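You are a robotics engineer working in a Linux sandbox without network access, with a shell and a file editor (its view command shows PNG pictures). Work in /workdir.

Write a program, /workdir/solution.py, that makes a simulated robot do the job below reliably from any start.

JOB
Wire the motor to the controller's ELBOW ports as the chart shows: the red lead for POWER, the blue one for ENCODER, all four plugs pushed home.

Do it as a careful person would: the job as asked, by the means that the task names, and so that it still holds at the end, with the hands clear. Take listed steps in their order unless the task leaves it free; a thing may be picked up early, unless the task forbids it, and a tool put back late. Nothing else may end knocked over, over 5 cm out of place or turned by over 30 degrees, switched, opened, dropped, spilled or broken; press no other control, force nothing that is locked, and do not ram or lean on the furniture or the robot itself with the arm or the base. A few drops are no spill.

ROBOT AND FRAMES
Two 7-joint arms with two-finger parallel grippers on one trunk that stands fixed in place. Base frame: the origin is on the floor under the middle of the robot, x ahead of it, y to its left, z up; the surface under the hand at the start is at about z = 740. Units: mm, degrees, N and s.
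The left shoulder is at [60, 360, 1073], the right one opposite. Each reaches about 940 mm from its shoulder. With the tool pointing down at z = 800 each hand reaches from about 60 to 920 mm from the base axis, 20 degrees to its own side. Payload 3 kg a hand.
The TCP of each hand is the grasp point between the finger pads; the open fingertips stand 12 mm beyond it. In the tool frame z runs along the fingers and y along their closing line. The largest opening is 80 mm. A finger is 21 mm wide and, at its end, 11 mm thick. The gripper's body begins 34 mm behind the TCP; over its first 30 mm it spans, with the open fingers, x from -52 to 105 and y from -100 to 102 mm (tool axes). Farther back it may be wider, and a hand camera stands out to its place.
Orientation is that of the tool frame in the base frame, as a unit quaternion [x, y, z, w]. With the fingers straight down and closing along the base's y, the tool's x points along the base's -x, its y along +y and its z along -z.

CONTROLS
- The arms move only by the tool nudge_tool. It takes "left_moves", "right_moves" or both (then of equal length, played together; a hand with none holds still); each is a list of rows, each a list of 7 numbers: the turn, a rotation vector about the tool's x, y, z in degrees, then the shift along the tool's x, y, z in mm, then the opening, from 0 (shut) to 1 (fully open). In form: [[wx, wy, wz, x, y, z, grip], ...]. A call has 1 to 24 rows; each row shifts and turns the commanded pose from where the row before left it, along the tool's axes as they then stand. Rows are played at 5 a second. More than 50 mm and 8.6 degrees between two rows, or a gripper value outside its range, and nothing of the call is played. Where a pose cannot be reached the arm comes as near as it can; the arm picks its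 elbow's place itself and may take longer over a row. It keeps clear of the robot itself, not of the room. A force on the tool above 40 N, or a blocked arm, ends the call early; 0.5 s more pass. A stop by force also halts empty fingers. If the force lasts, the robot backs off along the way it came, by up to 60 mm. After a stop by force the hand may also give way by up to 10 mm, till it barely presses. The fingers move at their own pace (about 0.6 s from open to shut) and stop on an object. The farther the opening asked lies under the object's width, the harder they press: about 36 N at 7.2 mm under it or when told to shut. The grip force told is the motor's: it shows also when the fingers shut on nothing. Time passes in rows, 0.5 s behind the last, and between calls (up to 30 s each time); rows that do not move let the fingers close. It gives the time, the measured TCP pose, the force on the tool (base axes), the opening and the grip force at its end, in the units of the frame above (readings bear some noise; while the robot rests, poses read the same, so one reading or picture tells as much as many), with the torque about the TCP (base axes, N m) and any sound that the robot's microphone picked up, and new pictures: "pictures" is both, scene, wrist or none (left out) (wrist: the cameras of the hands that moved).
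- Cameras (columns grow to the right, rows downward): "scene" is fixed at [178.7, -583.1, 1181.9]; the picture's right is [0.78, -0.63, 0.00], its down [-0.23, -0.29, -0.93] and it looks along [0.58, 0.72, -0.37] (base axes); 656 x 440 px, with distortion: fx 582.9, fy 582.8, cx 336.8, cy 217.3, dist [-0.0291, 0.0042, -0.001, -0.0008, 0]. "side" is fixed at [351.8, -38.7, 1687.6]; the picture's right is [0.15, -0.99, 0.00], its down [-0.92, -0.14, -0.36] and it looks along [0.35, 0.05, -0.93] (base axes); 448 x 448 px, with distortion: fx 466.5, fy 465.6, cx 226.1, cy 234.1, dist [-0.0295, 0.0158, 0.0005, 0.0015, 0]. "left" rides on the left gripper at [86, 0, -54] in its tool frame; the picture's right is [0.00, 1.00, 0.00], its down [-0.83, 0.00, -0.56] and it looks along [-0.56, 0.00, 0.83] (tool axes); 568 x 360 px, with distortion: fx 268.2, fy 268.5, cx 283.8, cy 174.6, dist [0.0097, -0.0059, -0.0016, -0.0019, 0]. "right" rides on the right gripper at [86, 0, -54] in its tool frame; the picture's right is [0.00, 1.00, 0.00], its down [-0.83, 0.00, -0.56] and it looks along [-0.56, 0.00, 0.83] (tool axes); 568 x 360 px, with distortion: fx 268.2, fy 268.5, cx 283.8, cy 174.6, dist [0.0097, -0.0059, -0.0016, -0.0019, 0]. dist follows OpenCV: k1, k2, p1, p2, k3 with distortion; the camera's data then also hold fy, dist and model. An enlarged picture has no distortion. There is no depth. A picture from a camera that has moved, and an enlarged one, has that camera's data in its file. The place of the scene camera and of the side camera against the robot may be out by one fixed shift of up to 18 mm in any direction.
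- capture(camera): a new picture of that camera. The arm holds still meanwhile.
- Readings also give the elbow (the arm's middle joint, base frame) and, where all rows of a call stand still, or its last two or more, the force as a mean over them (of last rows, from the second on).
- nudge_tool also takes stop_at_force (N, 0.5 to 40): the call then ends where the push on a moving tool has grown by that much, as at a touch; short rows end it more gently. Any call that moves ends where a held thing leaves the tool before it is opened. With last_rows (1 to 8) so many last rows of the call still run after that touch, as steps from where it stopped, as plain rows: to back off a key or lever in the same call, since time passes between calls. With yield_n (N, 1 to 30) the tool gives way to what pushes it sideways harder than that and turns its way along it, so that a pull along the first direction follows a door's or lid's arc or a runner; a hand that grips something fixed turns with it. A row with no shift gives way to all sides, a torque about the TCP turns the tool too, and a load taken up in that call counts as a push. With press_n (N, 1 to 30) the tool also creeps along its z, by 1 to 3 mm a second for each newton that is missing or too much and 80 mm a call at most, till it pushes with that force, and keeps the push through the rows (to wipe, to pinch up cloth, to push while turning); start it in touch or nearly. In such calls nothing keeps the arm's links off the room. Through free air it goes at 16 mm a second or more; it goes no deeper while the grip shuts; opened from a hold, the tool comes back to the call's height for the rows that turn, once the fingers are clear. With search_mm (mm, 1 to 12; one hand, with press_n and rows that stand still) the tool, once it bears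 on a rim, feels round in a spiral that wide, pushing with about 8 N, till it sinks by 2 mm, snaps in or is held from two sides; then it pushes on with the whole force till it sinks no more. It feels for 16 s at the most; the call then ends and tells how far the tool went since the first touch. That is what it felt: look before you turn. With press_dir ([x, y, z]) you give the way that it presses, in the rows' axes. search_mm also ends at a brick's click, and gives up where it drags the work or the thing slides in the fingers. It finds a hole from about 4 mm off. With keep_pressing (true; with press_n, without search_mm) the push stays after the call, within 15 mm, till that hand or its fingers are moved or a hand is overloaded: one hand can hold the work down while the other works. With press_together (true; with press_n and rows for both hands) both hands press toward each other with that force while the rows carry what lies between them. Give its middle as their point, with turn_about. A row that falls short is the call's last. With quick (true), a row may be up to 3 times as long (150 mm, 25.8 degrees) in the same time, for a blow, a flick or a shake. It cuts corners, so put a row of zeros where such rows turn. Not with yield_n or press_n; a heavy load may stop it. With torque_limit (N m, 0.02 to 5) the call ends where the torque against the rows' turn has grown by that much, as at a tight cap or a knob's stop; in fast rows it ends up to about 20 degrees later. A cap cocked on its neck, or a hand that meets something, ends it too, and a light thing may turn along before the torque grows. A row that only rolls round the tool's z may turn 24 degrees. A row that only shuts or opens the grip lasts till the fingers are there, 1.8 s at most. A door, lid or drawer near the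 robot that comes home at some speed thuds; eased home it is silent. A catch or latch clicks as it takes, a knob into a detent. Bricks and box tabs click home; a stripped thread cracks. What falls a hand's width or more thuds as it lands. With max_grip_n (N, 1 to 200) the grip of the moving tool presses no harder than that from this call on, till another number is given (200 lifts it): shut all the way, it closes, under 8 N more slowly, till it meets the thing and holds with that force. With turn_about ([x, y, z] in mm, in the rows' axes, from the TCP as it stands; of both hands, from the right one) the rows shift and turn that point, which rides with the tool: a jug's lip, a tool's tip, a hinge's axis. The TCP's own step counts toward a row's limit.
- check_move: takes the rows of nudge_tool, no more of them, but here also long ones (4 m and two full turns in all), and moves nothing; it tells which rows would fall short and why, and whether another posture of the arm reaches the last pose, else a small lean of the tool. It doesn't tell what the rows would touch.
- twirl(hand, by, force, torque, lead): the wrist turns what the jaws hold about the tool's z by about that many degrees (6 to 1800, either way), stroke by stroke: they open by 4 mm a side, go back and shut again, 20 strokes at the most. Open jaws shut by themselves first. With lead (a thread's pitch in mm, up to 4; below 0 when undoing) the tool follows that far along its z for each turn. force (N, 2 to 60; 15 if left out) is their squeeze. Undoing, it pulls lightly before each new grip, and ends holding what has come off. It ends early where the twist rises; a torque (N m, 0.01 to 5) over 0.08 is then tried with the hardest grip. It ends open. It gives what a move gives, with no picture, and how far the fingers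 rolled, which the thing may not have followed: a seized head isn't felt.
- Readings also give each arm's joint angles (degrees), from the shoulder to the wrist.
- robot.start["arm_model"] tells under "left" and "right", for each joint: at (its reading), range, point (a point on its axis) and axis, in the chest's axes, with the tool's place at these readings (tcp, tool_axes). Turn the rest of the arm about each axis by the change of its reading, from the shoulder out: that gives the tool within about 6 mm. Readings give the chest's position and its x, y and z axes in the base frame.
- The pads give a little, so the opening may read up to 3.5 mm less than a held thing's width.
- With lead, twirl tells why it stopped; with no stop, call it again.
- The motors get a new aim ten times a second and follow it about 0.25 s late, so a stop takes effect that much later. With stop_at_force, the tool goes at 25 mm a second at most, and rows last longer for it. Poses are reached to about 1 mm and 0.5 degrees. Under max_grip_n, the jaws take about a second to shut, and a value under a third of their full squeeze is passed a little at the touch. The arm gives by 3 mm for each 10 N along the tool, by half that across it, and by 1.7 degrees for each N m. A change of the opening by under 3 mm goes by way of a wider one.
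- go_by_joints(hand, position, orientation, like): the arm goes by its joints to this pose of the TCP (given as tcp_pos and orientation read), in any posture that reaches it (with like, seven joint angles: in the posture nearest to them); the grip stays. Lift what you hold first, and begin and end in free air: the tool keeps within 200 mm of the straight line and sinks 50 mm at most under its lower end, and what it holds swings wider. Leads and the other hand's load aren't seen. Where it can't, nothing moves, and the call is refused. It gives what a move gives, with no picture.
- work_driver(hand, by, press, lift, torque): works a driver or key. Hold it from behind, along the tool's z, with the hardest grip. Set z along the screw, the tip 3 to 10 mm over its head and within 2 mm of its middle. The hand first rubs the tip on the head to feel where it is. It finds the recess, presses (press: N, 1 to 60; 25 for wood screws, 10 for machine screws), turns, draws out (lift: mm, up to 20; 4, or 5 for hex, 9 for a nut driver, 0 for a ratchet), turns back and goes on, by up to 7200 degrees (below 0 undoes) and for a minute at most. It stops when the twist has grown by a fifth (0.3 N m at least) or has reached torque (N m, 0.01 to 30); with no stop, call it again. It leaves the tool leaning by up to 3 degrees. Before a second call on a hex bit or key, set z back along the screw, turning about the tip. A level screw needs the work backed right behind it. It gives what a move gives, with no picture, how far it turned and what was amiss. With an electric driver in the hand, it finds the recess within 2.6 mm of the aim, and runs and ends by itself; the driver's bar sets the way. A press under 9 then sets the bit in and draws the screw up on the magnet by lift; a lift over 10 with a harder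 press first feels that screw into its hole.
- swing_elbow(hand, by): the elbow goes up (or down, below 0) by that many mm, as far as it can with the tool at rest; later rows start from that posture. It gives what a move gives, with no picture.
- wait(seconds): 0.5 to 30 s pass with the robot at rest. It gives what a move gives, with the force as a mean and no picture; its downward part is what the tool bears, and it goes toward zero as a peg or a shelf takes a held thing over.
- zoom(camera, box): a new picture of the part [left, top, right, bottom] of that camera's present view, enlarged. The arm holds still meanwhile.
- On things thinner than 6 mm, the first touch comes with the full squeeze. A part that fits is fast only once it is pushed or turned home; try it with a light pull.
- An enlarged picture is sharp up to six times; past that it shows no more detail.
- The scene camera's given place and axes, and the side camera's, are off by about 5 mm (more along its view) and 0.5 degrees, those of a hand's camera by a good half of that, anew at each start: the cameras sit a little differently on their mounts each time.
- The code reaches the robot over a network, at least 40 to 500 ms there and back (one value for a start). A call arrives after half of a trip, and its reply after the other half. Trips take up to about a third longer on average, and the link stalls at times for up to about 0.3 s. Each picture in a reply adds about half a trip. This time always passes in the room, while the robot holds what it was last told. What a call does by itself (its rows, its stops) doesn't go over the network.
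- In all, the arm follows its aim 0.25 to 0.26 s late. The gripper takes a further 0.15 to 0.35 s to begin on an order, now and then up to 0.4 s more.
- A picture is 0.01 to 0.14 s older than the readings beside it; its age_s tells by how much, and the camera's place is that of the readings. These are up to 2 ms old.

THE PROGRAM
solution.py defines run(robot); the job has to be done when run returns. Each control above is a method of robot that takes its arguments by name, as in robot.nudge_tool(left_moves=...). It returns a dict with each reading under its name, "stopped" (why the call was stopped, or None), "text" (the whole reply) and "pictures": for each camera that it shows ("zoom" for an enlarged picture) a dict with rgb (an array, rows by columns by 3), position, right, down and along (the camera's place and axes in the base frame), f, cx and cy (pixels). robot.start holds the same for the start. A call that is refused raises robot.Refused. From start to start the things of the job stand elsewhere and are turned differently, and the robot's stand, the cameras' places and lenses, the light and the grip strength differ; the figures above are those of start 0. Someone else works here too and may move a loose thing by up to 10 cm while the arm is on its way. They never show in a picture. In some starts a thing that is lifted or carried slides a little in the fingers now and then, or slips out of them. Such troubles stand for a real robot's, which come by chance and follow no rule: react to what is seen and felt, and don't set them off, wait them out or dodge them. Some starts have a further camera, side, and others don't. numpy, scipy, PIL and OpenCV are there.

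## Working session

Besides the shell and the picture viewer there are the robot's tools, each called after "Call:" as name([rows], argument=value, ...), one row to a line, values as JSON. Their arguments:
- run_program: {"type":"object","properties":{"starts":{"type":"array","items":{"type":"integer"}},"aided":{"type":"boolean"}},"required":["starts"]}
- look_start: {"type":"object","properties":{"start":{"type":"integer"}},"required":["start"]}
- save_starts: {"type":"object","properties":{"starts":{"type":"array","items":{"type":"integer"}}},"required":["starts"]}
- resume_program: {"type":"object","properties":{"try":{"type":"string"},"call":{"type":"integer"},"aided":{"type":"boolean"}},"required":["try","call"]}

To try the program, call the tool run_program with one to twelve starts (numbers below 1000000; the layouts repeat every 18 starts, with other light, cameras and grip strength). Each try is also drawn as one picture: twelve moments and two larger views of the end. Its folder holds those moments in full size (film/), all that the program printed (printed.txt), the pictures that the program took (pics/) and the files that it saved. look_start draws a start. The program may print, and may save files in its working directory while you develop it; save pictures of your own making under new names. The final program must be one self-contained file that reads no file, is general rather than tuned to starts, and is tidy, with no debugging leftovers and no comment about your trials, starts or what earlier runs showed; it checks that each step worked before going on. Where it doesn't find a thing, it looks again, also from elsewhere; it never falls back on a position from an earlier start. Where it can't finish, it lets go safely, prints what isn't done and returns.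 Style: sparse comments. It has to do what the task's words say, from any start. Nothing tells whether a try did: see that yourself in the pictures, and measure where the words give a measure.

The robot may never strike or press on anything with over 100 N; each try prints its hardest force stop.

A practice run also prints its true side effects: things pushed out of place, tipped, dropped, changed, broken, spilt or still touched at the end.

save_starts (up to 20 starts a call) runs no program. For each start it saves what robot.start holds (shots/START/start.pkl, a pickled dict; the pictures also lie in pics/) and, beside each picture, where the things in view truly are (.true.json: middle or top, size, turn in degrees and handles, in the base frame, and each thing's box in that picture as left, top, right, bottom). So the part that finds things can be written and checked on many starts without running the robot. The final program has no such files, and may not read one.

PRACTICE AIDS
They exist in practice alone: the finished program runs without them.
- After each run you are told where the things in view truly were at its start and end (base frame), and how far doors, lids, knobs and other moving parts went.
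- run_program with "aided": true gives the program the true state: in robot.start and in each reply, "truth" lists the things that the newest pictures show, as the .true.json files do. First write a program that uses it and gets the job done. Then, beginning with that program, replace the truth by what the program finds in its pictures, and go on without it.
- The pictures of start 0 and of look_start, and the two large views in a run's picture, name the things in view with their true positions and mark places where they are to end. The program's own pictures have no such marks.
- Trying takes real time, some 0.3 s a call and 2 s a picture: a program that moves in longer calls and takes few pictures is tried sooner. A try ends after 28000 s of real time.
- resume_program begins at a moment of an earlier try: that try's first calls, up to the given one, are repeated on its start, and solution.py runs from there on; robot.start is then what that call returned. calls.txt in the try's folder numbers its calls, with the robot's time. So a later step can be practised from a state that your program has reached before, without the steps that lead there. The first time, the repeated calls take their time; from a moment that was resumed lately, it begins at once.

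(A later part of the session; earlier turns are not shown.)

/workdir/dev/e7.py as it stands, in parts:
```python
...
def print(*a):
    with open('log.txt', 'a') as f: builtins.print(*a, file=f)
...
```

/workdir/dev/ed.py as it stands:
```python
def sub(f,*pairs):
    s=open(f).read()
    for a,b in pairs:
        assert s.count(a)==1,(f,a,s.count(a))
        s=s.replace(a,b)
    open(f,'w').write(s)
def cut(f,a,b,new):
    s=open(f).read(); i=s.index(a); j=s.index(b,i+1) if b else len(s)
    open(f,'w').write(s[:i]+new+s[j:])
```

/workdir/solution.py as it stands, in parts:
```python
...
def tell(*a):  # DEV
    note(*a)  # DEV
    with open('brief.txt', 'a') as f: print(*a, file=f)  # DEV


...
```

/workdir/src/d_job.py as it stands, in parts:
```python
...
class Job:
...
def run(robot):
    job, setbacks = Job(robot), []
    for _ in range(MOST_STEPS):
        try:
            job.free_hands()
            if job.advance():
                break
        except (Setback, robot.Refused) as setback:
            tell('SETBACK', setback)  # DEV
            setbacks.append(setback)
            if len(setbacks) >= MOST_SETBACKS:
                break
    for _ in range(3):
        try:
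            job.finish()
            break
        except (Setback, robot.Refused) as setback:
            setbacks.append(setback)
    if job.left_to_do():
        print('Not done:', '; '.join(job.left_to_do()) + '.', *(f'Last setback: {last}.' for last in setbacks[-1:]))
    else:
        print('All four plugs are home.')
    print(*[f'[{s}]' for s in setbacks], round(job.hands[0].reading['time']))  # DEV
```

Call:
run_program(starts=[1,2,4,11,15,17])

```text
start 1: the program ran to its end; ended at 573 s after 470 calls; force stops 0; side effects: none; picture: runs/024_start1/film.png
truly, at the start (base frame, mm): red lead middle [585.0, -48.0, 743.0]; red plug middle [647.0, 182.0, 747.0], turned -77.0 degrees; red plug middle [740.0, -228.0, 747.0], turned -77.0 degrees; blue lead middle [593.0, -7.0, 743.0]; blue plug middle [642.0, 113.0, 747.0], turned -77.0 degrees; blue plug middle [690.0, -91.0, 747.0], turned -77.0 degrees; elbow motor middle [845.0, -111.0, 796.0], turned -89.0 degrees; black arm controller middle [833.0, 160.0, 783.0], turned -89.0 degrees
truly, at the end (base frame, mm): red lead middle [646.0, 57.0, 754.0]; red plug middle [761.0, 249.0, 780.0], turned -89.0 degrees; red plug middle [770.0, -138.0, 780.0], turned -88.0 degrees; blue lead middle [689.0, 1.0, 760.0]; blue plug middle [764.0, 101.0, 780.0], turned -90.0 degrees; blue plug middle [770.0, -88.0, 780.0], turned -88.0 degrees
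All four plugs are home.
[the blue plug is no longer where it was seen] [the controller's ENCODER port is no longer where it was seen] [the controller's POWER port is no longer where it was seen] 565

start 2: the program ran to its end; ended at 615 s after 450 calls; force stops 0; side effects: none; picture: runs/024_start2/film.png
truly, at the start (base frame, mm): red lead middle [585.0, -58.0, 743.0]; red plug middle [699.0, 146.0, 747.0], turned -92.0 degrees; red plug middle [683.0, -274.0, 747.0], turned -94.0 degrees; blue lead middle [573.0, -80.0, 747.0]; blue plug middle [640.0, 33.0, 748.0], turned -83.0 degrees; blue plug middle [657.0, -174.0, 747.0], turned -81.0 degrees; elbow motor middle [814.0, -273.0, 796.0], turned -96.0 degrees; black arm controller middle [825.0, -25.0, 783.0], turned -85.0 degrees
truly, at the end (base frame, mm): red lead middle [607.0, -115.0, 755.0]; red plug middle [749.0, 44.0, 780.0], turned -85.0 degrees; red plug middle [737.0, -290.0, 780.0], turned -96.0 degrees; blue lead middle [664.0, -170.0, 761.0]; blue plug middle [760.0, -103.0, 780.0], turned -87.0 degrees; blue plug middle [744.0, -240.0, 780.0], turned -95.0 degrees; elbow motor middle [814.0, -273.0, 796.0], turned -96.0 degrees
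All four plugs are home.
[the blue plug is no longer where it was seen] [the controller's ENCODER port is no longer where it was seen] [the left hand was stopped: stopped in row 12 (left hand): the force on the tool changed by as much as was asked; the commanded pose now lies on the row's line, as far along as the tool got] 608

start 4: the program ran to its end; ended at 502 s after 419 calls; force stops 0; side effects: none; picture: runs/024_start4/film.png
truly, at the start (base frame, mm): red lead middle [615.0, 53.0, 744.0]; red plug middle [719.0, 269.0, 747.0], turned -86.0 degrees; red plug middle [740.0, -150.0, 747.0], turned -91.0 degrees; blue lead middle [622.0, 70.0, 744.0]; blue plug middle [642.0, 196.0, 748.0], turned -64.0 degrees; blue plug middle [738.0, 10.0, 747.0], turned -63.0 degrees; elbow motor middle [852.0, -39.0, 796.0], turned -83.0 degrees; black arm controller middle [845.0, 199.0, 783.0], turned -85.0 degrees
truly, at the end (base frame, mm): red lead middle [667.0, 66.0, 755.0]; red plug middle [767.0, 264.0, 780.0], turned -83.0 degrees; red plug middle [780.0, -73.0, 780.0], turned -83.0 degrees; blue lead middle [694.0, 45.0, 761.0]; blue plug middle [785.0, 118.0, 780.0], turned -85.0 degrees; blue plug middle [776.0, -23.0, 780.0], turned -83.0 degrees
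All four plugs are home.
[the blue plug is no longer where it was seen] [the left hand was stopped: stopped in row 20 (left hand): the force on the tool changed by as much as was asked; the commanded pose now lies on the row's line, as far along as the tool got] [TEST] 493

start 11: the program ran to its end; ended at 527 s after 446 calls; force stops 0; side effects: none; picture: runs/024_start11/film.png
truly, at the start (base frame, mm): red lead middle [595.0, -119.0, 744.0]; red plug middle [649.0, 112.0, 747.0], turned -74.0 degrees; red plug middle [749.0, -295.0, 747.0], turned -77.0 degrees; blue lead middle [586.0, -41.0, 745.0]; blue plug middle [659.0, 59.0, 747.0], turned -95.0 degrees; blue plug middle [666.0, -142.0, 748.0], turned -88.0 degrees; black arm controller middle [846.0, 72.0, 783.0], turned -106.0 degrees
truly, at the end (base frame, mm): red lead middle [672.0, -2.0, 760.0]; red plug middle [803.0, 178.0, 780.0], turned -106.0 degrees; red plug middle [737.0, -207.0, 780.0], turned -94.0 degrees; blue lead middle [679.0, -48.0, 765.0]; blue plug middle [761.0, 36.0, 780.0], turned -107.0 degrees; blue plug middle [742.0, -157.0, 780.0], turned -94.0 degrees
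All four plugs are home.
[the controller's ENCODER port is no longer where it was seen] [the left hand was stopped: stopped in row 19 (left hand): the force on the tool changed by as much as was asked; the commanded pose now lies on the row's line, as far along as the tool got] 521

start 15: the program ran to its end; ended at 517 s after 421 calls; force stops 0; side effects: none; picture: runs/024_start15/film.png
truly, at the start (base frame, mm): red lead middle [542.0, -2.0, 743.0]; red plug middle [660.0, 205.0, 747.0], turned -92.0 degrees; red plug middle [648.0, -215.0, 747.0], turned -92.0 degrees; blue lead middle [614.0, -20.0, 743.0]; blue plug middle [721.0, 52.0, 747.0], turned -110.0 degrees; blue plug middle [648.0, -145.0, 747.0], turned -110.0 degrees; elbow motor middle [831.0, -146.0, 796.0], turned -91.0 degrees
truly, at the end (base frame, mm): red lead middle [658.0, 29.0, 754.0]; red plug middle [803.0, 193.0, 780.0], turned -99.0 degrees; red plug middle [755.0, -170.0, 780.0], turned -91.0 degrees; blue lead middle [687.0, -28.0, 766.0]; blue plug middle [781.0, 47.0, 780.0], turned -99.0 degrees; blue plug middle [758.0, -120.0, 780.0], turned -91.0 degrees
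All four plugs are home.
[the blue plug is no longer where it was seen] [the controller's POWER port is no longer where it was seen] 510

start 17: the program ran to its end; ended at 633 s after 435 calls; force stops 0; side effects: none; picture: runs/024_start17/film.png
truly, at the start (base frame, mm): red lead middle [634.0, -94.0, 743.0]; red plug middle [701.0, 137.0, 747.0], turned -74.0 degrees; red plug middle [814.0, -267.0, 747.0], turned -74.0 degrees; blue lead middle [605.0, -51.0, 743.0]; blue plug middle [693.0, 42.0, 747.0], turned -98.0 degrees; blue plug middle [665.0, -166.0, 747.0], turned -98.0 degrees; black arm controller middle [846.0, 123.0, 783.0], turned -86.0 degrees
truly, at the end (base frame, mm): red lead middle [619.0, 16.0, 755.0]; red plug middle [769.0, 191.0, 780.0], turned -85.0 degrees; red plug middle [751.0, -163.0, 780.0], turned -89.0 degrees; blue lead middle [682.0, -33.0, 765.0]; blue plug middle [781.0, 44.0, 780.0], turned -87.0 degrees; blue plug middle [752.0, -113.0, 780.0], turned -87.0 degrees
All four plugs are home.
[the blue plug is no longer where it was seen] [the controller's POWER port is no longer where it was seen] 624
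```

```bash
cd /workdir && for d in runs/024_*; do echo $d; grep "STALE\|SETBACK" $d/brief.txt | cut -c1-130; done
```

```text
runs/024_start1
STALE plug [-23.5 -47.2   0. ]
SETBACK the blue plug is no longer where it was seen
STALE device [-23.9  41.    0. ]
SETBACK the controller's ENCODER port is no longer where it was seen
STALE device [-60.  -33.9   0. ]
SETBACK the controller's POWER port is no longer where it was seen
runs/024_start11
STALE device [-57.  -29.5   0. ]
SETBACK the controller's ENCODER port is no longer where it was seen
STALE device [ 60.  -54.3   0. ]
SETBACK the left hand was stopped: stopped in row 19 (left hand): the force on the tool changed by as much as was asked; the comma
runs/024_start15
STALE plug [-23.3  36.5   0. ]
SETBACK the blue plug is no longer where it was seen
STALE device [-14.2 -75.6   0. ]
SETBACK the controller's POWER port is no longer where it was seen
runs/024_start17
STALE plug [-53.   -9.6   0. ]
SETBACK the blue plug is no longer where it was seen
STALE device [-48.5 -22.4   0. ]
SETBACK the controller's POWER port is no longer where it was seen
runs/024_start2
STALE plug [-42.2  38.8   0. ]
SETBACK the blue plug is no longer where it was seen
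STALE device [-60.  -22.5   0. ]
SETBACK the controller's ENCODER port is no longer where it was seen
STALE device [51.5 52.8  0. ]
SETBACK the left hand was stopped: stopped in row 12 (left hand): the force on the tool changed by as much as was asked; the comma
runs/024_start4
STALE plug [-65.6  18.5   0. ]
SETBACK the blue plug is no longer where it was seen
STALE device [ 59.1 -44.8   0. ]
SETBACK the left hand was stopped: stopped in row 20 (left hand): the force on the tool changed by as much as was asked; the comma
STALE device [-60.   -8.4   0. ]
SETBACK TEST
```

```bash
cd /workdir && cat > /tmp/e.py <<'EOF'
import sys; sys.path.insert(0,'dev')
from ed import sub, cut
sub('src/d_job.py',
("    job, setbacks = Job(robot), []\n","    job, setbacks = Job(robot), []\n    troubles = (Setback, robot.Refused, np.linalg.LinAlgError)\n"),
("""        except (Setback, robot.Refused) as setback:
            tell(""","""        except troubles as setback:
            tell("""),
("""        except (Setback, robot.Refused) as setback:
            setbacks.append(setback)
    if job""","""        except troubles as setback:
            setbacks.append(setback)
    if job"""))
EOF
python3 /tmp/e.py; cat > dev/final.sh <<'EOF'
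#!/bin/bash
cd /workdir; cat src/a_vision.py src/b_hand.py src/c_scene.py src/d_job.py | grep -v '# DEV$' > solution.py
EOF
chmod +x dev/final.sh; dev/final.sh; python3 -m py_compile solution.py && echo compiled; python3 -m pyflakes solution.py 2>&1 | head; wc -l solution.py; awk 'length>130{print FILENAME": "FNR": "length}' solution.py; grep -n "tell\|note(\|keep(\|open(\|pickle\|DEV\|truth" solution.py
python3 - <<'EOF'
import ast,re,collections
s=open('/workdir/solution.py').read(); t=ast.parse(s)
words=collections.Counter(re.findall(r'[A-Za-z_][A-Za-z_0-9]*',s))
for n in ast.walk(t):
    if isinstance(n,(ast.FunctionDef,ast.ClassDef)) and words[n.name]<2: print('unused def',n.name)
    if isinstance(n,ast.FunctionDef):
        st={x.id for x in ast.walk(n) if isinstance(x,ast.Name) and isinstance(x.ctx,ast.Store)}|{a.arg for a in n.args.args}
        ld={x.id for x in ast.walk(n) if isinstance(x,ast.Name) and isinstance(x.ctx,ast.Load)}
        if st-ld-{'_','self'}: print('unused local',n.name,st-ld-{'_','self'})
for n in t.body:
    if isinstance(n,ast.Assign):
        for x in ast.walk(n.targets[0]):
            if isinstance(x,ast.Name) and words[x.id]<2: print('unused const',x.id)
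attrs={x.attr for x in ast.walk(t) if isinstance(x,ast.Attribute) and isinstance(x.ctx,ast.Load)}
print('stored only',{x.attr for x in ast.walk(t) if isinstance(x,ast.Attribute) and isinstance(x.ctx,ast.Store)}-attrs)
print('defs never loaded',[n.name for n in ast.walk(t) if isinstance(n,ast.FunctionDef) and n.name not in attrs and not any(isinstance(x,ast.Name) and x.id==n.name for x in ast.walk(t))])
EOF
```

```text
compiled
python3.13: No module named pyflakes
1076 solution.py
864:        """Measures how the plug sits in the fingers; False if the picture does not tell."""
unused def run
unused def __matmul__
unused def __str__
stored only set()
defs never loaded ['run', '__matmul__', '__init__', '__init__', '__str__', '__init__']
```

```bash
cd /workdir && sed -n '/^    # making room/,/^    def push_in/p' solution.py
```

```text
    # making room

    def room_wanted(self, ports):
        """How far the controller has to slide along its face for the hand to get at these ports."""
        def room(by):
            return min(clearance(way_in(port), GRIP_OPENING, self.controller.boxes(by)) if port.device is self.motor else
                       clearance([pose.shifted(by * left) for pose in way_in(port)], GRIP_OPENING, self.motor.boxes())
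                       for port in ports)

        left = self.controller.pose.axes[:, 1]
        away = np.sign((self.controller.pose.at - self.motor.pose.at) @ left)
        if room(0) > 7:
            return 0.0
        return away * next((by for by in range(8, 130, 2) if room(away * by) > 13), 130)

    def slide_controller(self, by):
        """Pushes on the controller's end with shut fingers."""
        frame, way = self.controller.pose, np.sign(by) * self.controller.pose.axes[:, 1]
        starts = [Pose(frame.point([depth, -np.sign(by) * 179, height]), attitude(frame.yaw, tilt))
                  for depth in (56, 44, 32, 20, 10) for tilt, height in ((TILT, 40), (30, 43), (36, 45))]
        for start in sorted(starts, key=lambda pose: -min(clearance([pose], 0, self.motor.boxes()), 5)):
            hand = self.hand_for([start.shifted(60 * UP), start, start.shifted((abs(by) + 20) * way)])
            if hand:
                break
        else:
            raise Setback("the controller's end is out of reach")
        hand.opening = 0
        self.travel(hand, start.shifted(60 * UP))
        hand.move(start, step=5, stop_at_force=8)
        if hand.play(between(start, start.shifted(30 * way), 3), stop_at_force=5):
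            raise Setback('the controller is not where it was seen')
        touch, aim, fed, give = hand.pose.at, hand.aim, 0.0, np.zeros(3)
        try:
            while (hand.pose.at - touch) @ way < abs(by) - 2:
                push = -hand.force @ way
                if push > 30 or fed > abs(by) + 30:
                    raise Setback('the controller does not slide')
                fed += min(6.0, abs(by) - (hand.pose.at - touch) @ way)
                give = np.clip(give + 0.25 * (hand.force + push * way + 2 * UP), -3, 3)  # bearing down would jam it
                hand.move(aim.shifted(fed * way + give), step=3)
        finally:
            self.slid += np.sign(by) * max(0.0, (hand.pose.at - touch) @ way)
            hand.move(hand.pose.shifted(-6 * way), hand.pose.shifted(40 * UP - 6 * way), step=10)

    def plan_drag(self, view, colour, plug):
        """A grip on a lying plug's cable, its opening, and where to take it so that the plug comes into the open."""
        shifts = [turn(aside) @ [-by, 0, 0] for by in range(30, 160, 10) for aside in (0, 25, -25, 50, -50)]
        shift = next((shift for shift in shifts if self.plan_grip(plug.shifted(0.8 * shift), margin=15)
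                      and not cluttered(view, plug.shifted(shift), 0, 32, but=colour)), np.array([-70, 0, 0]))
        spin = turn(np.clip(-plug.yaw, -40, 40))
        holds = [hold for hold in trace_cable(view, colour, plug)[1:]
                 if all(np.linalg.norm(hold.at - missed) > 15 for missed in self.missed_holds)]
        for hold in sorted(holds, key=lambda hold: cluttered(view, hold, 7, 24)):
            for twist in (0, 25, -25, 45, -45):
                grip = Pose(level(hold.at, TABLE_Z + 15), attitude((hold.yaw + twist + 90) % 180 - 90, CABLE_TILT))
                end, opening = Pose(grip.at + shift, spin @ grip.axes), CABLE_OPENING + abs(twist) / 3
                if (clearance(way_down(grip) + between(grip, end, 15), opening, self.obstacles()) > 8
                        and clearance([grip], opening, self.loose_boxes() + [(plug, PLUG_HALF)]) > 1):
                    return grip, opening, end
        raise Setback(f'the {colour} lead cannot be gripped where it lies')

    def draw_out(self, colour, plug):
        """Drags a plug that cannot be gripped where it lies into the open, by its cable."""
        hand = self.go_to(Pose(level(plug.at - [100, 0, 0], TRAVEL_Z + 25), attitude(0, 0)))
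        plug = self.sight_plug(hand, colour, plug.at)
        grip, opening, end = self.plan_drag(hand.zoom(plug.point([-70, 0, 0]), 250), colour, plug)
        self.missed_holds.append(level(grip.at, TABLE_Z + 4))
        hand = self.go_to(way_down(grip)[0], grip, end, opening=opening)
        hand.move(grip.shifted(8 * UP), step=8, stop_at_force=8)
        hand.play(between(hand.aim, grip.shifted(-6 * UP), 1), stop_at_force=3)
        hand.move(hand.pose.shifted(0.7 * UP))
        hand.set_opening(0)
        if not 1.5 < hand.width < 12:
            raise Setback(f'the fingers did not shut on the {colour} cable')
        hand.move(hand.aim.shifted(18 * UP), end.shifted(18 * UP), end.shifted(3 * UP), step=8, stop_at_force=7)
        self.missed_holds.clear()
        hand.let_go()

    # plugging in

    def plan_grip(self, plug, margin=7.0):
        """A grip and an opening for a lying plug that are clear of other things; the shutting fingers take up any twist."""
        for twist in (0, 10, -10, 20, -20):
            grip, opening = grip_pose(plug, twist), GRIP_OPENING + abs(twist) / 2
            if (clearance(way_down(grip), opening, self.obstacles()) > margin
                    and clearance([grip], opening, self.loose_boxes()) > margin - 5):
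                return grip, opening
        return None

    def sight_plug(self, hand, colour, near):
        plug = fit_lying_plug(hand.zoom(near, 90), colour, near)
        if plug is None or np.linalg.norm(plug.at - near) > 30:
            raise Setback(f'the {colour} plug is no longer where it was seen')
        return plug

    def sight_held(self, hand, colour):
        """Measures how the plug sits in the fingers; False if the picture does not tell."""
        if hand.width < 10:
            raise Setback(f'the {colour} plug has left the fingers')
        pads = hand.pose.point([[9, side * y, z] for side in (-1, 1) for y in (11, 12, 13) for z in range(-4, 7, 2)])
        expected = hand.pose @ hand.held
        plug = fit_held_plug(hand.zoom(expected.at, 45), colour, expected, pads)
        if plug:
            hand.held = hand.pose.inverse() @ plug
        return plug is not None

    def straddle(self, hand, grip):
        """Lowers the fingers round a plug. If they land on a cable, they come down farther ahead and sweep it back."""
        for ahead in (0, 15, 30):
            place = grip.shifted(ahead * hand.ahead)
            if clearance([place], hand.opening, self.obstacles()) < 4:
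                break
            try:
                if ahead:
                    hand.move(hand.aim.shifted(10 * UP), place.shifted(10 * UP), step=5)
                hand.settle(place.shifted(10 * UP), 1.0)
                hand.move(hand.aim.shifted(-9 * UP), step=3, stop_at_force=6)
                hand.settle(place, 0.7)
            except Setback:
                continue
            if ahead:
                hand.move(hand.aim.shifted(grip.at - place.at), step=3, stop_at_force=6)
                hand.settle(grip, 0.7)
            return
        raise Setback('the fingers find no room beside the plug')

    def pick(self, hand, colour, plug):
        """Grips a lying plug after two closer looks at it."""
        grip, hand.opening = self.plan_grip(plug)
        self.travel(hand, grip.shifted(75 * UP))
        for height in (75, 22):
            plug = self.sight_plug(hand, colour, plug.at)
            plan = self.plan_grip(plug, margin=4)
            if plan is None:
                raise Setback(f'the {colour} plug lies too near something')
            grip, hand.opening = plan
            hand.move(grip.shifted(height * UP), grip.shifted((22 if height > 22 else 10) * UP), step=8, stop_at_force=10)
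        self.straddle(hand, grip)
        hand.set_opening(0)
        if not 12.5 < hand.width < 17.5:
            raise Setback(f'the fingers did not shut on the {colour} plug')
        hand.picked_at = hand.aim
        hand.held = hand.pose.inverse() @ Pose(plug.at, turn(grip.yaw + 180))
        hand.held.at[1] = 0.0

    def sight_port(self, hand, port):
        """Measures the port from just above the way in, past the plug's cable."""
        for aside, up in ((20, 45), (-20, 45), (40, 55), (-40, 55)):
            place = (plug_at(port.pose, port.colour, -STAND_OFF) @ offset(y=aside * hand.side, z=up)) @ hand.held.inverse()
            if clearance([place], HELD_OPENING, self.obstacles(), hand.held) < 5:
                continue
            self.travel(hand, place)
            view = hand.zoom(port.pose.at + 8 * UP, 60)
            seen = fit_port(view, port.pose.at, port.pose.yaw, 3)
            if (seen and np.linalg.norm(seen.at - port.pose.at) < 12 and abs(wrap(seen.yaw - port.pose.yaw)) < 5
                    and label_colour(view, seen) in (port.colour, None)):
                return view.at_height(Pose(seen.at, port.pose.axes), PORT_Z)
        raise Setback(f'{port} is no longer where it was seen')

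    def push_in(self, hand, home, length):
```

Call:
run_program(starts=[90000,90001,90002,90003,90004,90005,90006,90007,90008,90009,90010,90011])

```text
start 90000: the program ran to its end; ended at 535 s after 422 calls; force stops 0; side effects: none; picture: runs/025_start90000/film.png
truly, at the start (base frame, mm): red lead middle [533.0, 77.0, 742.0]; red plug middle [674.0, 269.0, 747.0], turned -98.0 degrees; red plug middle [613.0, -147.0, 747.0], turned -99.0 degrees; blue lead middle [607.0, -46.0, 743.0]; blue plug middle [668.0, 68.0, 747.0], turned -82.0 degrees; blue plug middle [696.0, -140.0, 747.0], turned -83.0 degrees; elbow motor middle [825.0, -193.0, 796.0], turned -115.0 degrees
truly, at the end (base frame, mm): red lead middle [637.0, 39.0, 754.0]; red plug middle [768.0, 187.0, 780.0], turned -97.0 degrees; red plug middle [746.0, -183.0, 780.0], turned -115.0 degrees; blue lead middle [679.0, -36.0, 763.0]; blue plug middle [751.0, 41.0, 780.0], turned -98.0 degrees; blue plug middle [769.0, -139.0, 780.0], turned -115.0 degrees
All four plugs are home.

start 90001: the program ran to its end; ended at 482 s after 371 calls; force stops 0; side effects: none; picture: runs/025_start90001/film.png
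truly, at the start (base frame, mm): red lead middle [585.0, -48.0, 743.0]; red plug middle [647.0, 182.0, 747.0], turned -77.0 degrees; red plug middle [740.0, -228.0, 747.0], turned -77.0 degrees; blue lead middle [593.0, -7.0, 743.0]; blue plug middle [642.0, 113.0, 747.0], turned -77.0 degrees; blue plug middle [690.0, -91.0, 747.0], turned -77.0 degrees; elbow motor middle [845.0, -111.0, 796.0], turned -89.0 degrees
truly, at the end (base frame, mm): red lead middle [647.0, 60.0, 754.0]; red plug middle [761.0, 253.0, 780.0], turned -90.0 degrees; red plug middle [770.0, -137.0, 780.0], turned -89.0 degrees; blue lead middle [688.0, 7.0, 767.0]; blue plug middle [762.0, 105.0, 780.0], turned -91.0 degrees; blue plug middle [771.0, -88.0, 780.0], turned -89.0 degrees
All four plugs are home.

start 90002: the program ran to its end; ended at 473 s after 373 calls; force stops 0; side effects: none; picture: runs/025_start90002/film.png
truly, at the start (base frame, mm): red lead middle [585.0, -58.0, 743.0]; red plug middle [699.0, 146.0, 747.0], turned -92.0 degrees; red plug middle [683.0, -274.0, 747.0], turned -94.0 degrees; blue lead middle [573.0, -80.0, 747.0]; blue plug middle [640.0, 33.0, 748.0], turned -83.0 degrees; blue plug middle [657.0, -174.0, 747.0], turned -81.0 degrees; elbow motor middle [814.0, -273.0, 796.0], turned -96.0 degrees; black arm controller middle [825.0, -25.0, 783.0], turned -85.0 degrees
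truly, at the end (base frame, mm): red lead middle [605.0, -116.0, 754.0]; red plug middle [744.0, 42.0, 780.0], turned -85.0 degrees; red plug middle [737.0, -290.0, 780.0], turned -96.0 degrees; blue lead middle [663.0, -170.0, 761.0]; blue plug middle [758.0, -105.0, 780.0], turned -85.0 degrees; blue plug middle [744.0, -241.0, 780.0], turned -96.0 degrees; elbow motor middle [814.0, -273.0, 796.0], turned -96.0 degrees
All four plugs are home.

start 90003: the program ran to its end; ended at 493 s after 440 calls; force stops 0; side effects: none; picture: runs/025_start90003/film.png
truly, at the start (base frame, mm): red lead middle [564.0, -2.0, 743.0]; red plug middle [660.0, 215.0, 747.0], turned -86.0 degrees; red plug middle [690.0, -204.0, 747.0], turned -86.0 degrees; blue lead middle [620.0, -50.0, 743.0]; blue plug middle [657.0, 74.0, 747.0], turned -71.0 degrees; blue plug middle [726.0, -124.0, 747.0], turned -71.0 degrees; black arm controller middle [805.0, 143.0, 783.0], turned -89.0 degrees
truly, at the end (base frame, mm): red lead middle [634.0, 87.0, 754.0]; red plug middle [726.0, 225.0, 780.0], turned -90.0 degrees; red plug middle [800.0, -99.0, 780.0], turned -111.0 degrees; blue lead middle [693.0, 2.0, 760.0]; blue plug middle [728.0, 78.0, 780.0], turned -91.0 degrees; blue plug middle [820.0, -53.0, 780.0], turned -110.0 degrees
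All four plugs are home.

start 90004: the program ran to its end; ended at 404 s after 350 calls; force stops 0; side effects: none; picture: runs/025_start90004/film.png
truly, at the start (base frame, mm): red lead middle [615.0, 53.0, 744.0]; red plug middle [719.0, 269.0, 747.0], turned -86.0 degrees; red plug middle [740.0, -150.0, 747.0], turned -91.0 degrees; blue lead middle [622.0, 70.0, 744.0]; blue plug middle [642.0, 196.0, 748.0], turned -64.0 degrees; blue plug middle [738.0, 10.0, 747.0], turned -63.0 degrees; elbow motor middle [852.0, -39.0, 796.0], turned -83.0 degrees
truly, at the end (base frame, mm): red lead middle [666.0, 67.0, 754.0]; red plug middle [764.0, 267.0, 780.0], turned -85.0 degrees; red plug middle [780.0, -73.0, 780.0], turned -83.0 degrees; blue lead middle [692.0, 46.0, 761.0]; blue plug middle [779.0, 119.0, 780.0], turned -85.0 degrees; blue plug middle [776.0, -23.0, 780.0], turned -82.0 degrees
All four plugs are home.

start 90005: the program ran to its end; ended at 580 s after 437 calls; force stops 0; side effects: none; picture: runs/025_start90005/film.png
truly, at the start (base frame, mm): red lead middle [556.0, -4.0, 743.0]; red plug middle [597.0, 230.0, 747.0], turned -72.0 degrees; red plug middle [728.0, -169.0, 747.0], turned -72.0 degrees; blue lead middle [593.0, -26.0, 743.0]; blue plug middle [613.0, 101.0, 747.0], turned -64.0 degrees; blue plug middle [707.0, -87.0, 747.0], turned -64.0 degrees; elbow motor middle [847.0, -165.0, 796.0], turned -106.0 degrees; black arm controller middle [840.0, 83.0, 783.0], turned -97.0 degrees
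truly, at the end (base frame, mm): red lead middle [654.0, 38.0, 754.0]; red plug middle [783.0, 174.0, 780.0], turned -101.0 degrees; red plug middle [767.0, -168.0, 780.0], turned -106.0 degrees; blue lead middle [685.0, -37.0, 762.0]; blue plug middle [757.0, 28.0, 780.0], turned -102.0 degrees; blue plug middle [783.0, -121.0, 780.0], turned -106.0 degrees
All four plugs are home.

start 90006: the program ran to its end; ended at 594 s after 408 calls; force stops 0; side effects: none; picture: runs/025_start90006/film.png
truly, at the start (base frame, mm): red lead middle [519.0, 106.0, 735.0]; red plug middle [684.0, 276.0, 747.0], turned -106.0 degrees; red plug middle [566.0, -127.0, 748.0], turned -106.0 degrees; blue lead middle [600.0, 104.0, 743.0]; blue plug middle [698.0, 188.0, 747.0], turned -103.0 degrees; blue plug middle [649.0, -16.0, 747.0], turned -103.0 degrees; elbow motor middle [823.0, -105.0, 796.0], turned -113.0 degrees
truly, at the end (base frame, mm): red lead middle [650.0, 118.0, 754.0]; red plug middle [796.0, 249.0, 780.0], turned -101.0 degrees; red plug middle [745.0, -98.0, 780.0], turned -113.0 degrees; blue lead middle [684.0, 44.0, 762.0]; blue plug middle [769.0, 104.0, 780.0], turned -102.0 degrees; blue plug middle [766.0, -52.0, 780.0], turned -113.0 degrees
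All four plugs are home.

start 90007: the program ran to its end; ended at 568 s after 440 calls; force stops 0; side effects: none; picture: runs/025_start90007/film.png
truly, at the start (base frame, mm): red lead middle [530.0, -20.0, 741.0]; red plug middle [636.0, 193.0, 747.0], turned -88.0 degrees; red plug middle [648.0, -227.0, 747.0], turned -88.0 degrees; blue lead middle [631.0, -82.0, 743.0]; blue plug middle [700.0, 28.0, 747.0], turned -86.0 degrees; blue plug middle [713.0, -182.0, 747.0], turned -86.0 degrees
truly, at the end (base frame, mm): red lead middle [649.0, -22.0, 754.0]; red plug middle [738.0, 124.0, 780.0], turned -91.0 degrees; red plug middle [814.0, -204.0, 780.0], turned -104.0 degrees; blue lead middle [700.0, -98.0, 763.0]; blue plug middle [734.0, -24.0, 780.0], turned -92.0 degrees; blue plug middle [829.0, -156.0, 780.0], turned -104.0 degrees
All four plugs are home.

start 90008: the program ran to its end; ended at 538 s after 434 calls; force stops 0; side effects: none; picture: runs/025_start90008/film.png
truly, at the start (base frame, mm): red lead middle [541.0, 42.0, 742.0]; red plug middle [697.0, 222.0, 747.0], turned -103.0 degrees; red plug middle [603.0, -188.0, 747.0], turned -103.0 degrees; blue lead middle [600.0, 45.0, 743.0]; blue plug middle [678.0, 148.0, 747.0], turned -91.0 degrees; blue plug middle [673.0, -62.0, 747.0], turned -91.0 degrees; elbow motor middle [849.0, -170.0, 796.0], turned -114.0 degrees
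truly, at the end (base frame, mm): red lead middle [682.0, 64.0, 754.0]; red plug middle [816.0, 195.0, 780.0], turned -110.0 degrees; red plug middle [771.0, -162.0, 780.0], turned -114.0 degrees; blue lead middle [700.0, -13.0, 763.0]; blue plug middle [765.0, 56.0, 780.0], turned -112.0 degrees; blue plug middle [792.0, -117.0, 780.0], turned -113.0 degrees
All four plugs are home.

start 90009: the program ran to its end; ended at 476 s after 405 calls; force stops 0; side effects: none; picture: runs/025_start90009/film.png
truly, at the start (base frame, mm): red lead middle [586.0, 38.0, 743.0]; red plug middle [717.0, 236.0, 747.0], turned -95.0 degrees; red plug middle [679.0, -182.0, 747.0], turned -95.0 degrees; blue lead middle [605.0, 103.0, 743.0]; blue plug middle [712.0, 173.0, 747.0], turned -113.0 degrees; blue plug middle [636.0, -23.0, 747.0], turned -111.0 degrees; black arm controller middle [824.0, 66.0, 783.0], turned -90.0 degrees
truly, at the end (base frame, mm): red lead middle [642.0, 7.0, 754.0]; red plug middle [760.0, 151.0, 780.0], turned -95.0 degrees; red plug middle [773.0, -189.0, 780.0], turned -103.0 degrees; blue lead middle [681.0, -65.0, 764.0]; blue plug middle [747.0, 4.0, 780.0], turned -97.0 degrees; blue plug middle [786.0, -141.0, 780.0], turned -103.0 degrees
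All four plugs are home.

start 90010: the program ran to its end; ended at 513 s after 417 calls; force stops 0; side effects: none; picture: runs/025_start90010/film.png
truly, at the start (base frame, mm): red lead middle [555.0, -107.0, 743.0]; red plug middle [690.0, 89.0, 747.0], turned -96.0 degrees; red plug middle [643.0, -329.0, 747.0], turned -96.0 degrees; blue lead middle [642.0, -236.0, 743.0]; blue plug middle [644.0, -107.0, 747.0], turned -55.0 degrees; blue plug middle [764.0, -279.0, 747.0], turned -55.0 degrees; black arm controller middle [844.0, 16.0, 783.0], turned -103.0 degrees
truly, at the end (base frame, mm): red lead middle [686.0, -66.0, 753.0]; red plug middle [795.0, 113.0, 780.0], turned -102.0 degrees; red plug middle [798.0, -266.0, 780.0], turned -88.0 degrees; blue lead middle [704.0, -122.0, 769.0]; blue plug middle [763.0, -31.0, 780.0], turned -102.0 degrees; blue plug middle [797.0, -216.0, 780.0], turned -88.0 degrees
All four plugs are home.

start 90011: the program ran to its end; ended at 582 s after 372 calls; force stops 0; side effects: none; picture: runs/025_start90011/film.png
truly, at the start (base frame, mm): red lead middle [595.0, -119.0, 744.0]; red plug middle [649.0, 112.0, 747.0], turned -74.0 degrees; red plug middle [749.0, -295.0, 747.0], turned -77.0 degrees; blue lead middle [586.0, -41.0, 745.0]; blue plug middle [659.0, 59.0, 747.0], turned -95.0 degrees; blue plug middle [666.0, -142.0, 748.0], turned -88.0 degrees; elbow motor middle [814.0, -187.0, 796.0], turned -94.0 degrees; black arm controller middle [846.0, 72.0, 783.0], turned -106.0 degrees
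truly, at the end (base frame, mm): red lead middle [670.0, -4.0, 761.0]; red plug middle [802.0, 173.0, 780.0], turned -106.0 degrees; red plug middle [737.0, -207.0, 780.0], turned -94.0 degrees; blue lead middle [676.0, -50.0, 766.0]; blue plug middle [760.0, 31.0, 780.0], turned -107.0 degrees; blue plug middle [743.0, -157.0, 780.0], turned -94.0 degrees
All four plugs are home.
```

View /workdir/runs/025_start90003/film.png

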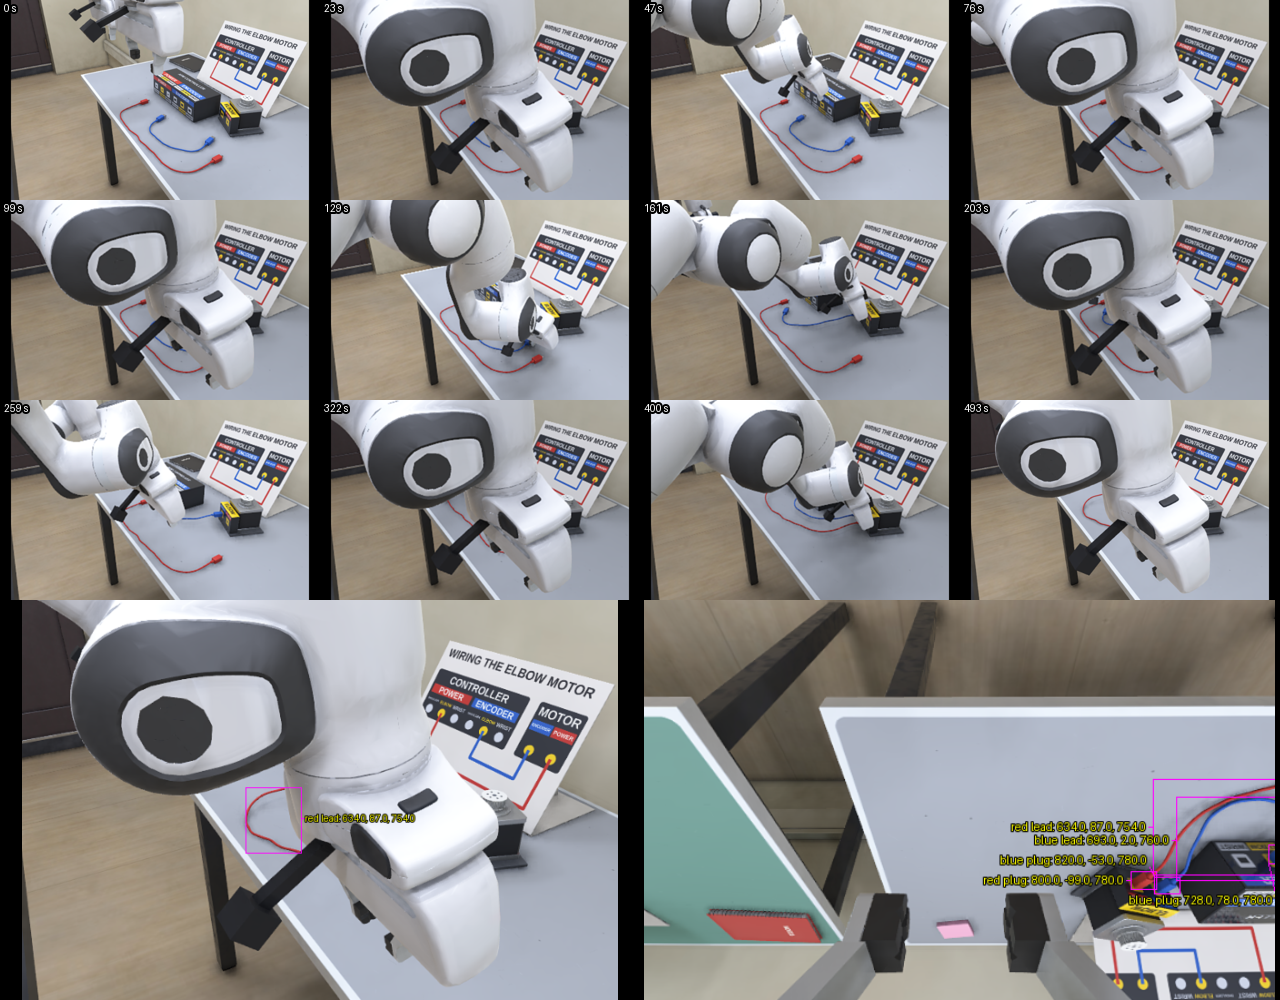

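```bash
cd /workdir && cp solution.py dev/final_025.py && F=""; for s in 90000 90003 90005 90008 90010; do F="$F $(ls runs/025_start$s/pics/*.png | tail -4)"; done; python3 - $F <<'EOF'
import sys,cv2,numpy as np
ims=[cv2.resize(cv2.imread(f),(355,225)) for f in sys.argv[1:]]
cv2.imwrite('v/m.png',np.vstack([np.hstack(ims[i:i+4]) for i in range(0,len(ims),4)]))
print([f.split('/')[-1] for f in sys.argv[1:5]])
EOF
```

```text
['454_zoom.png', '458_zoom.png', '462_zoom.png', '466_zoom.png']
```

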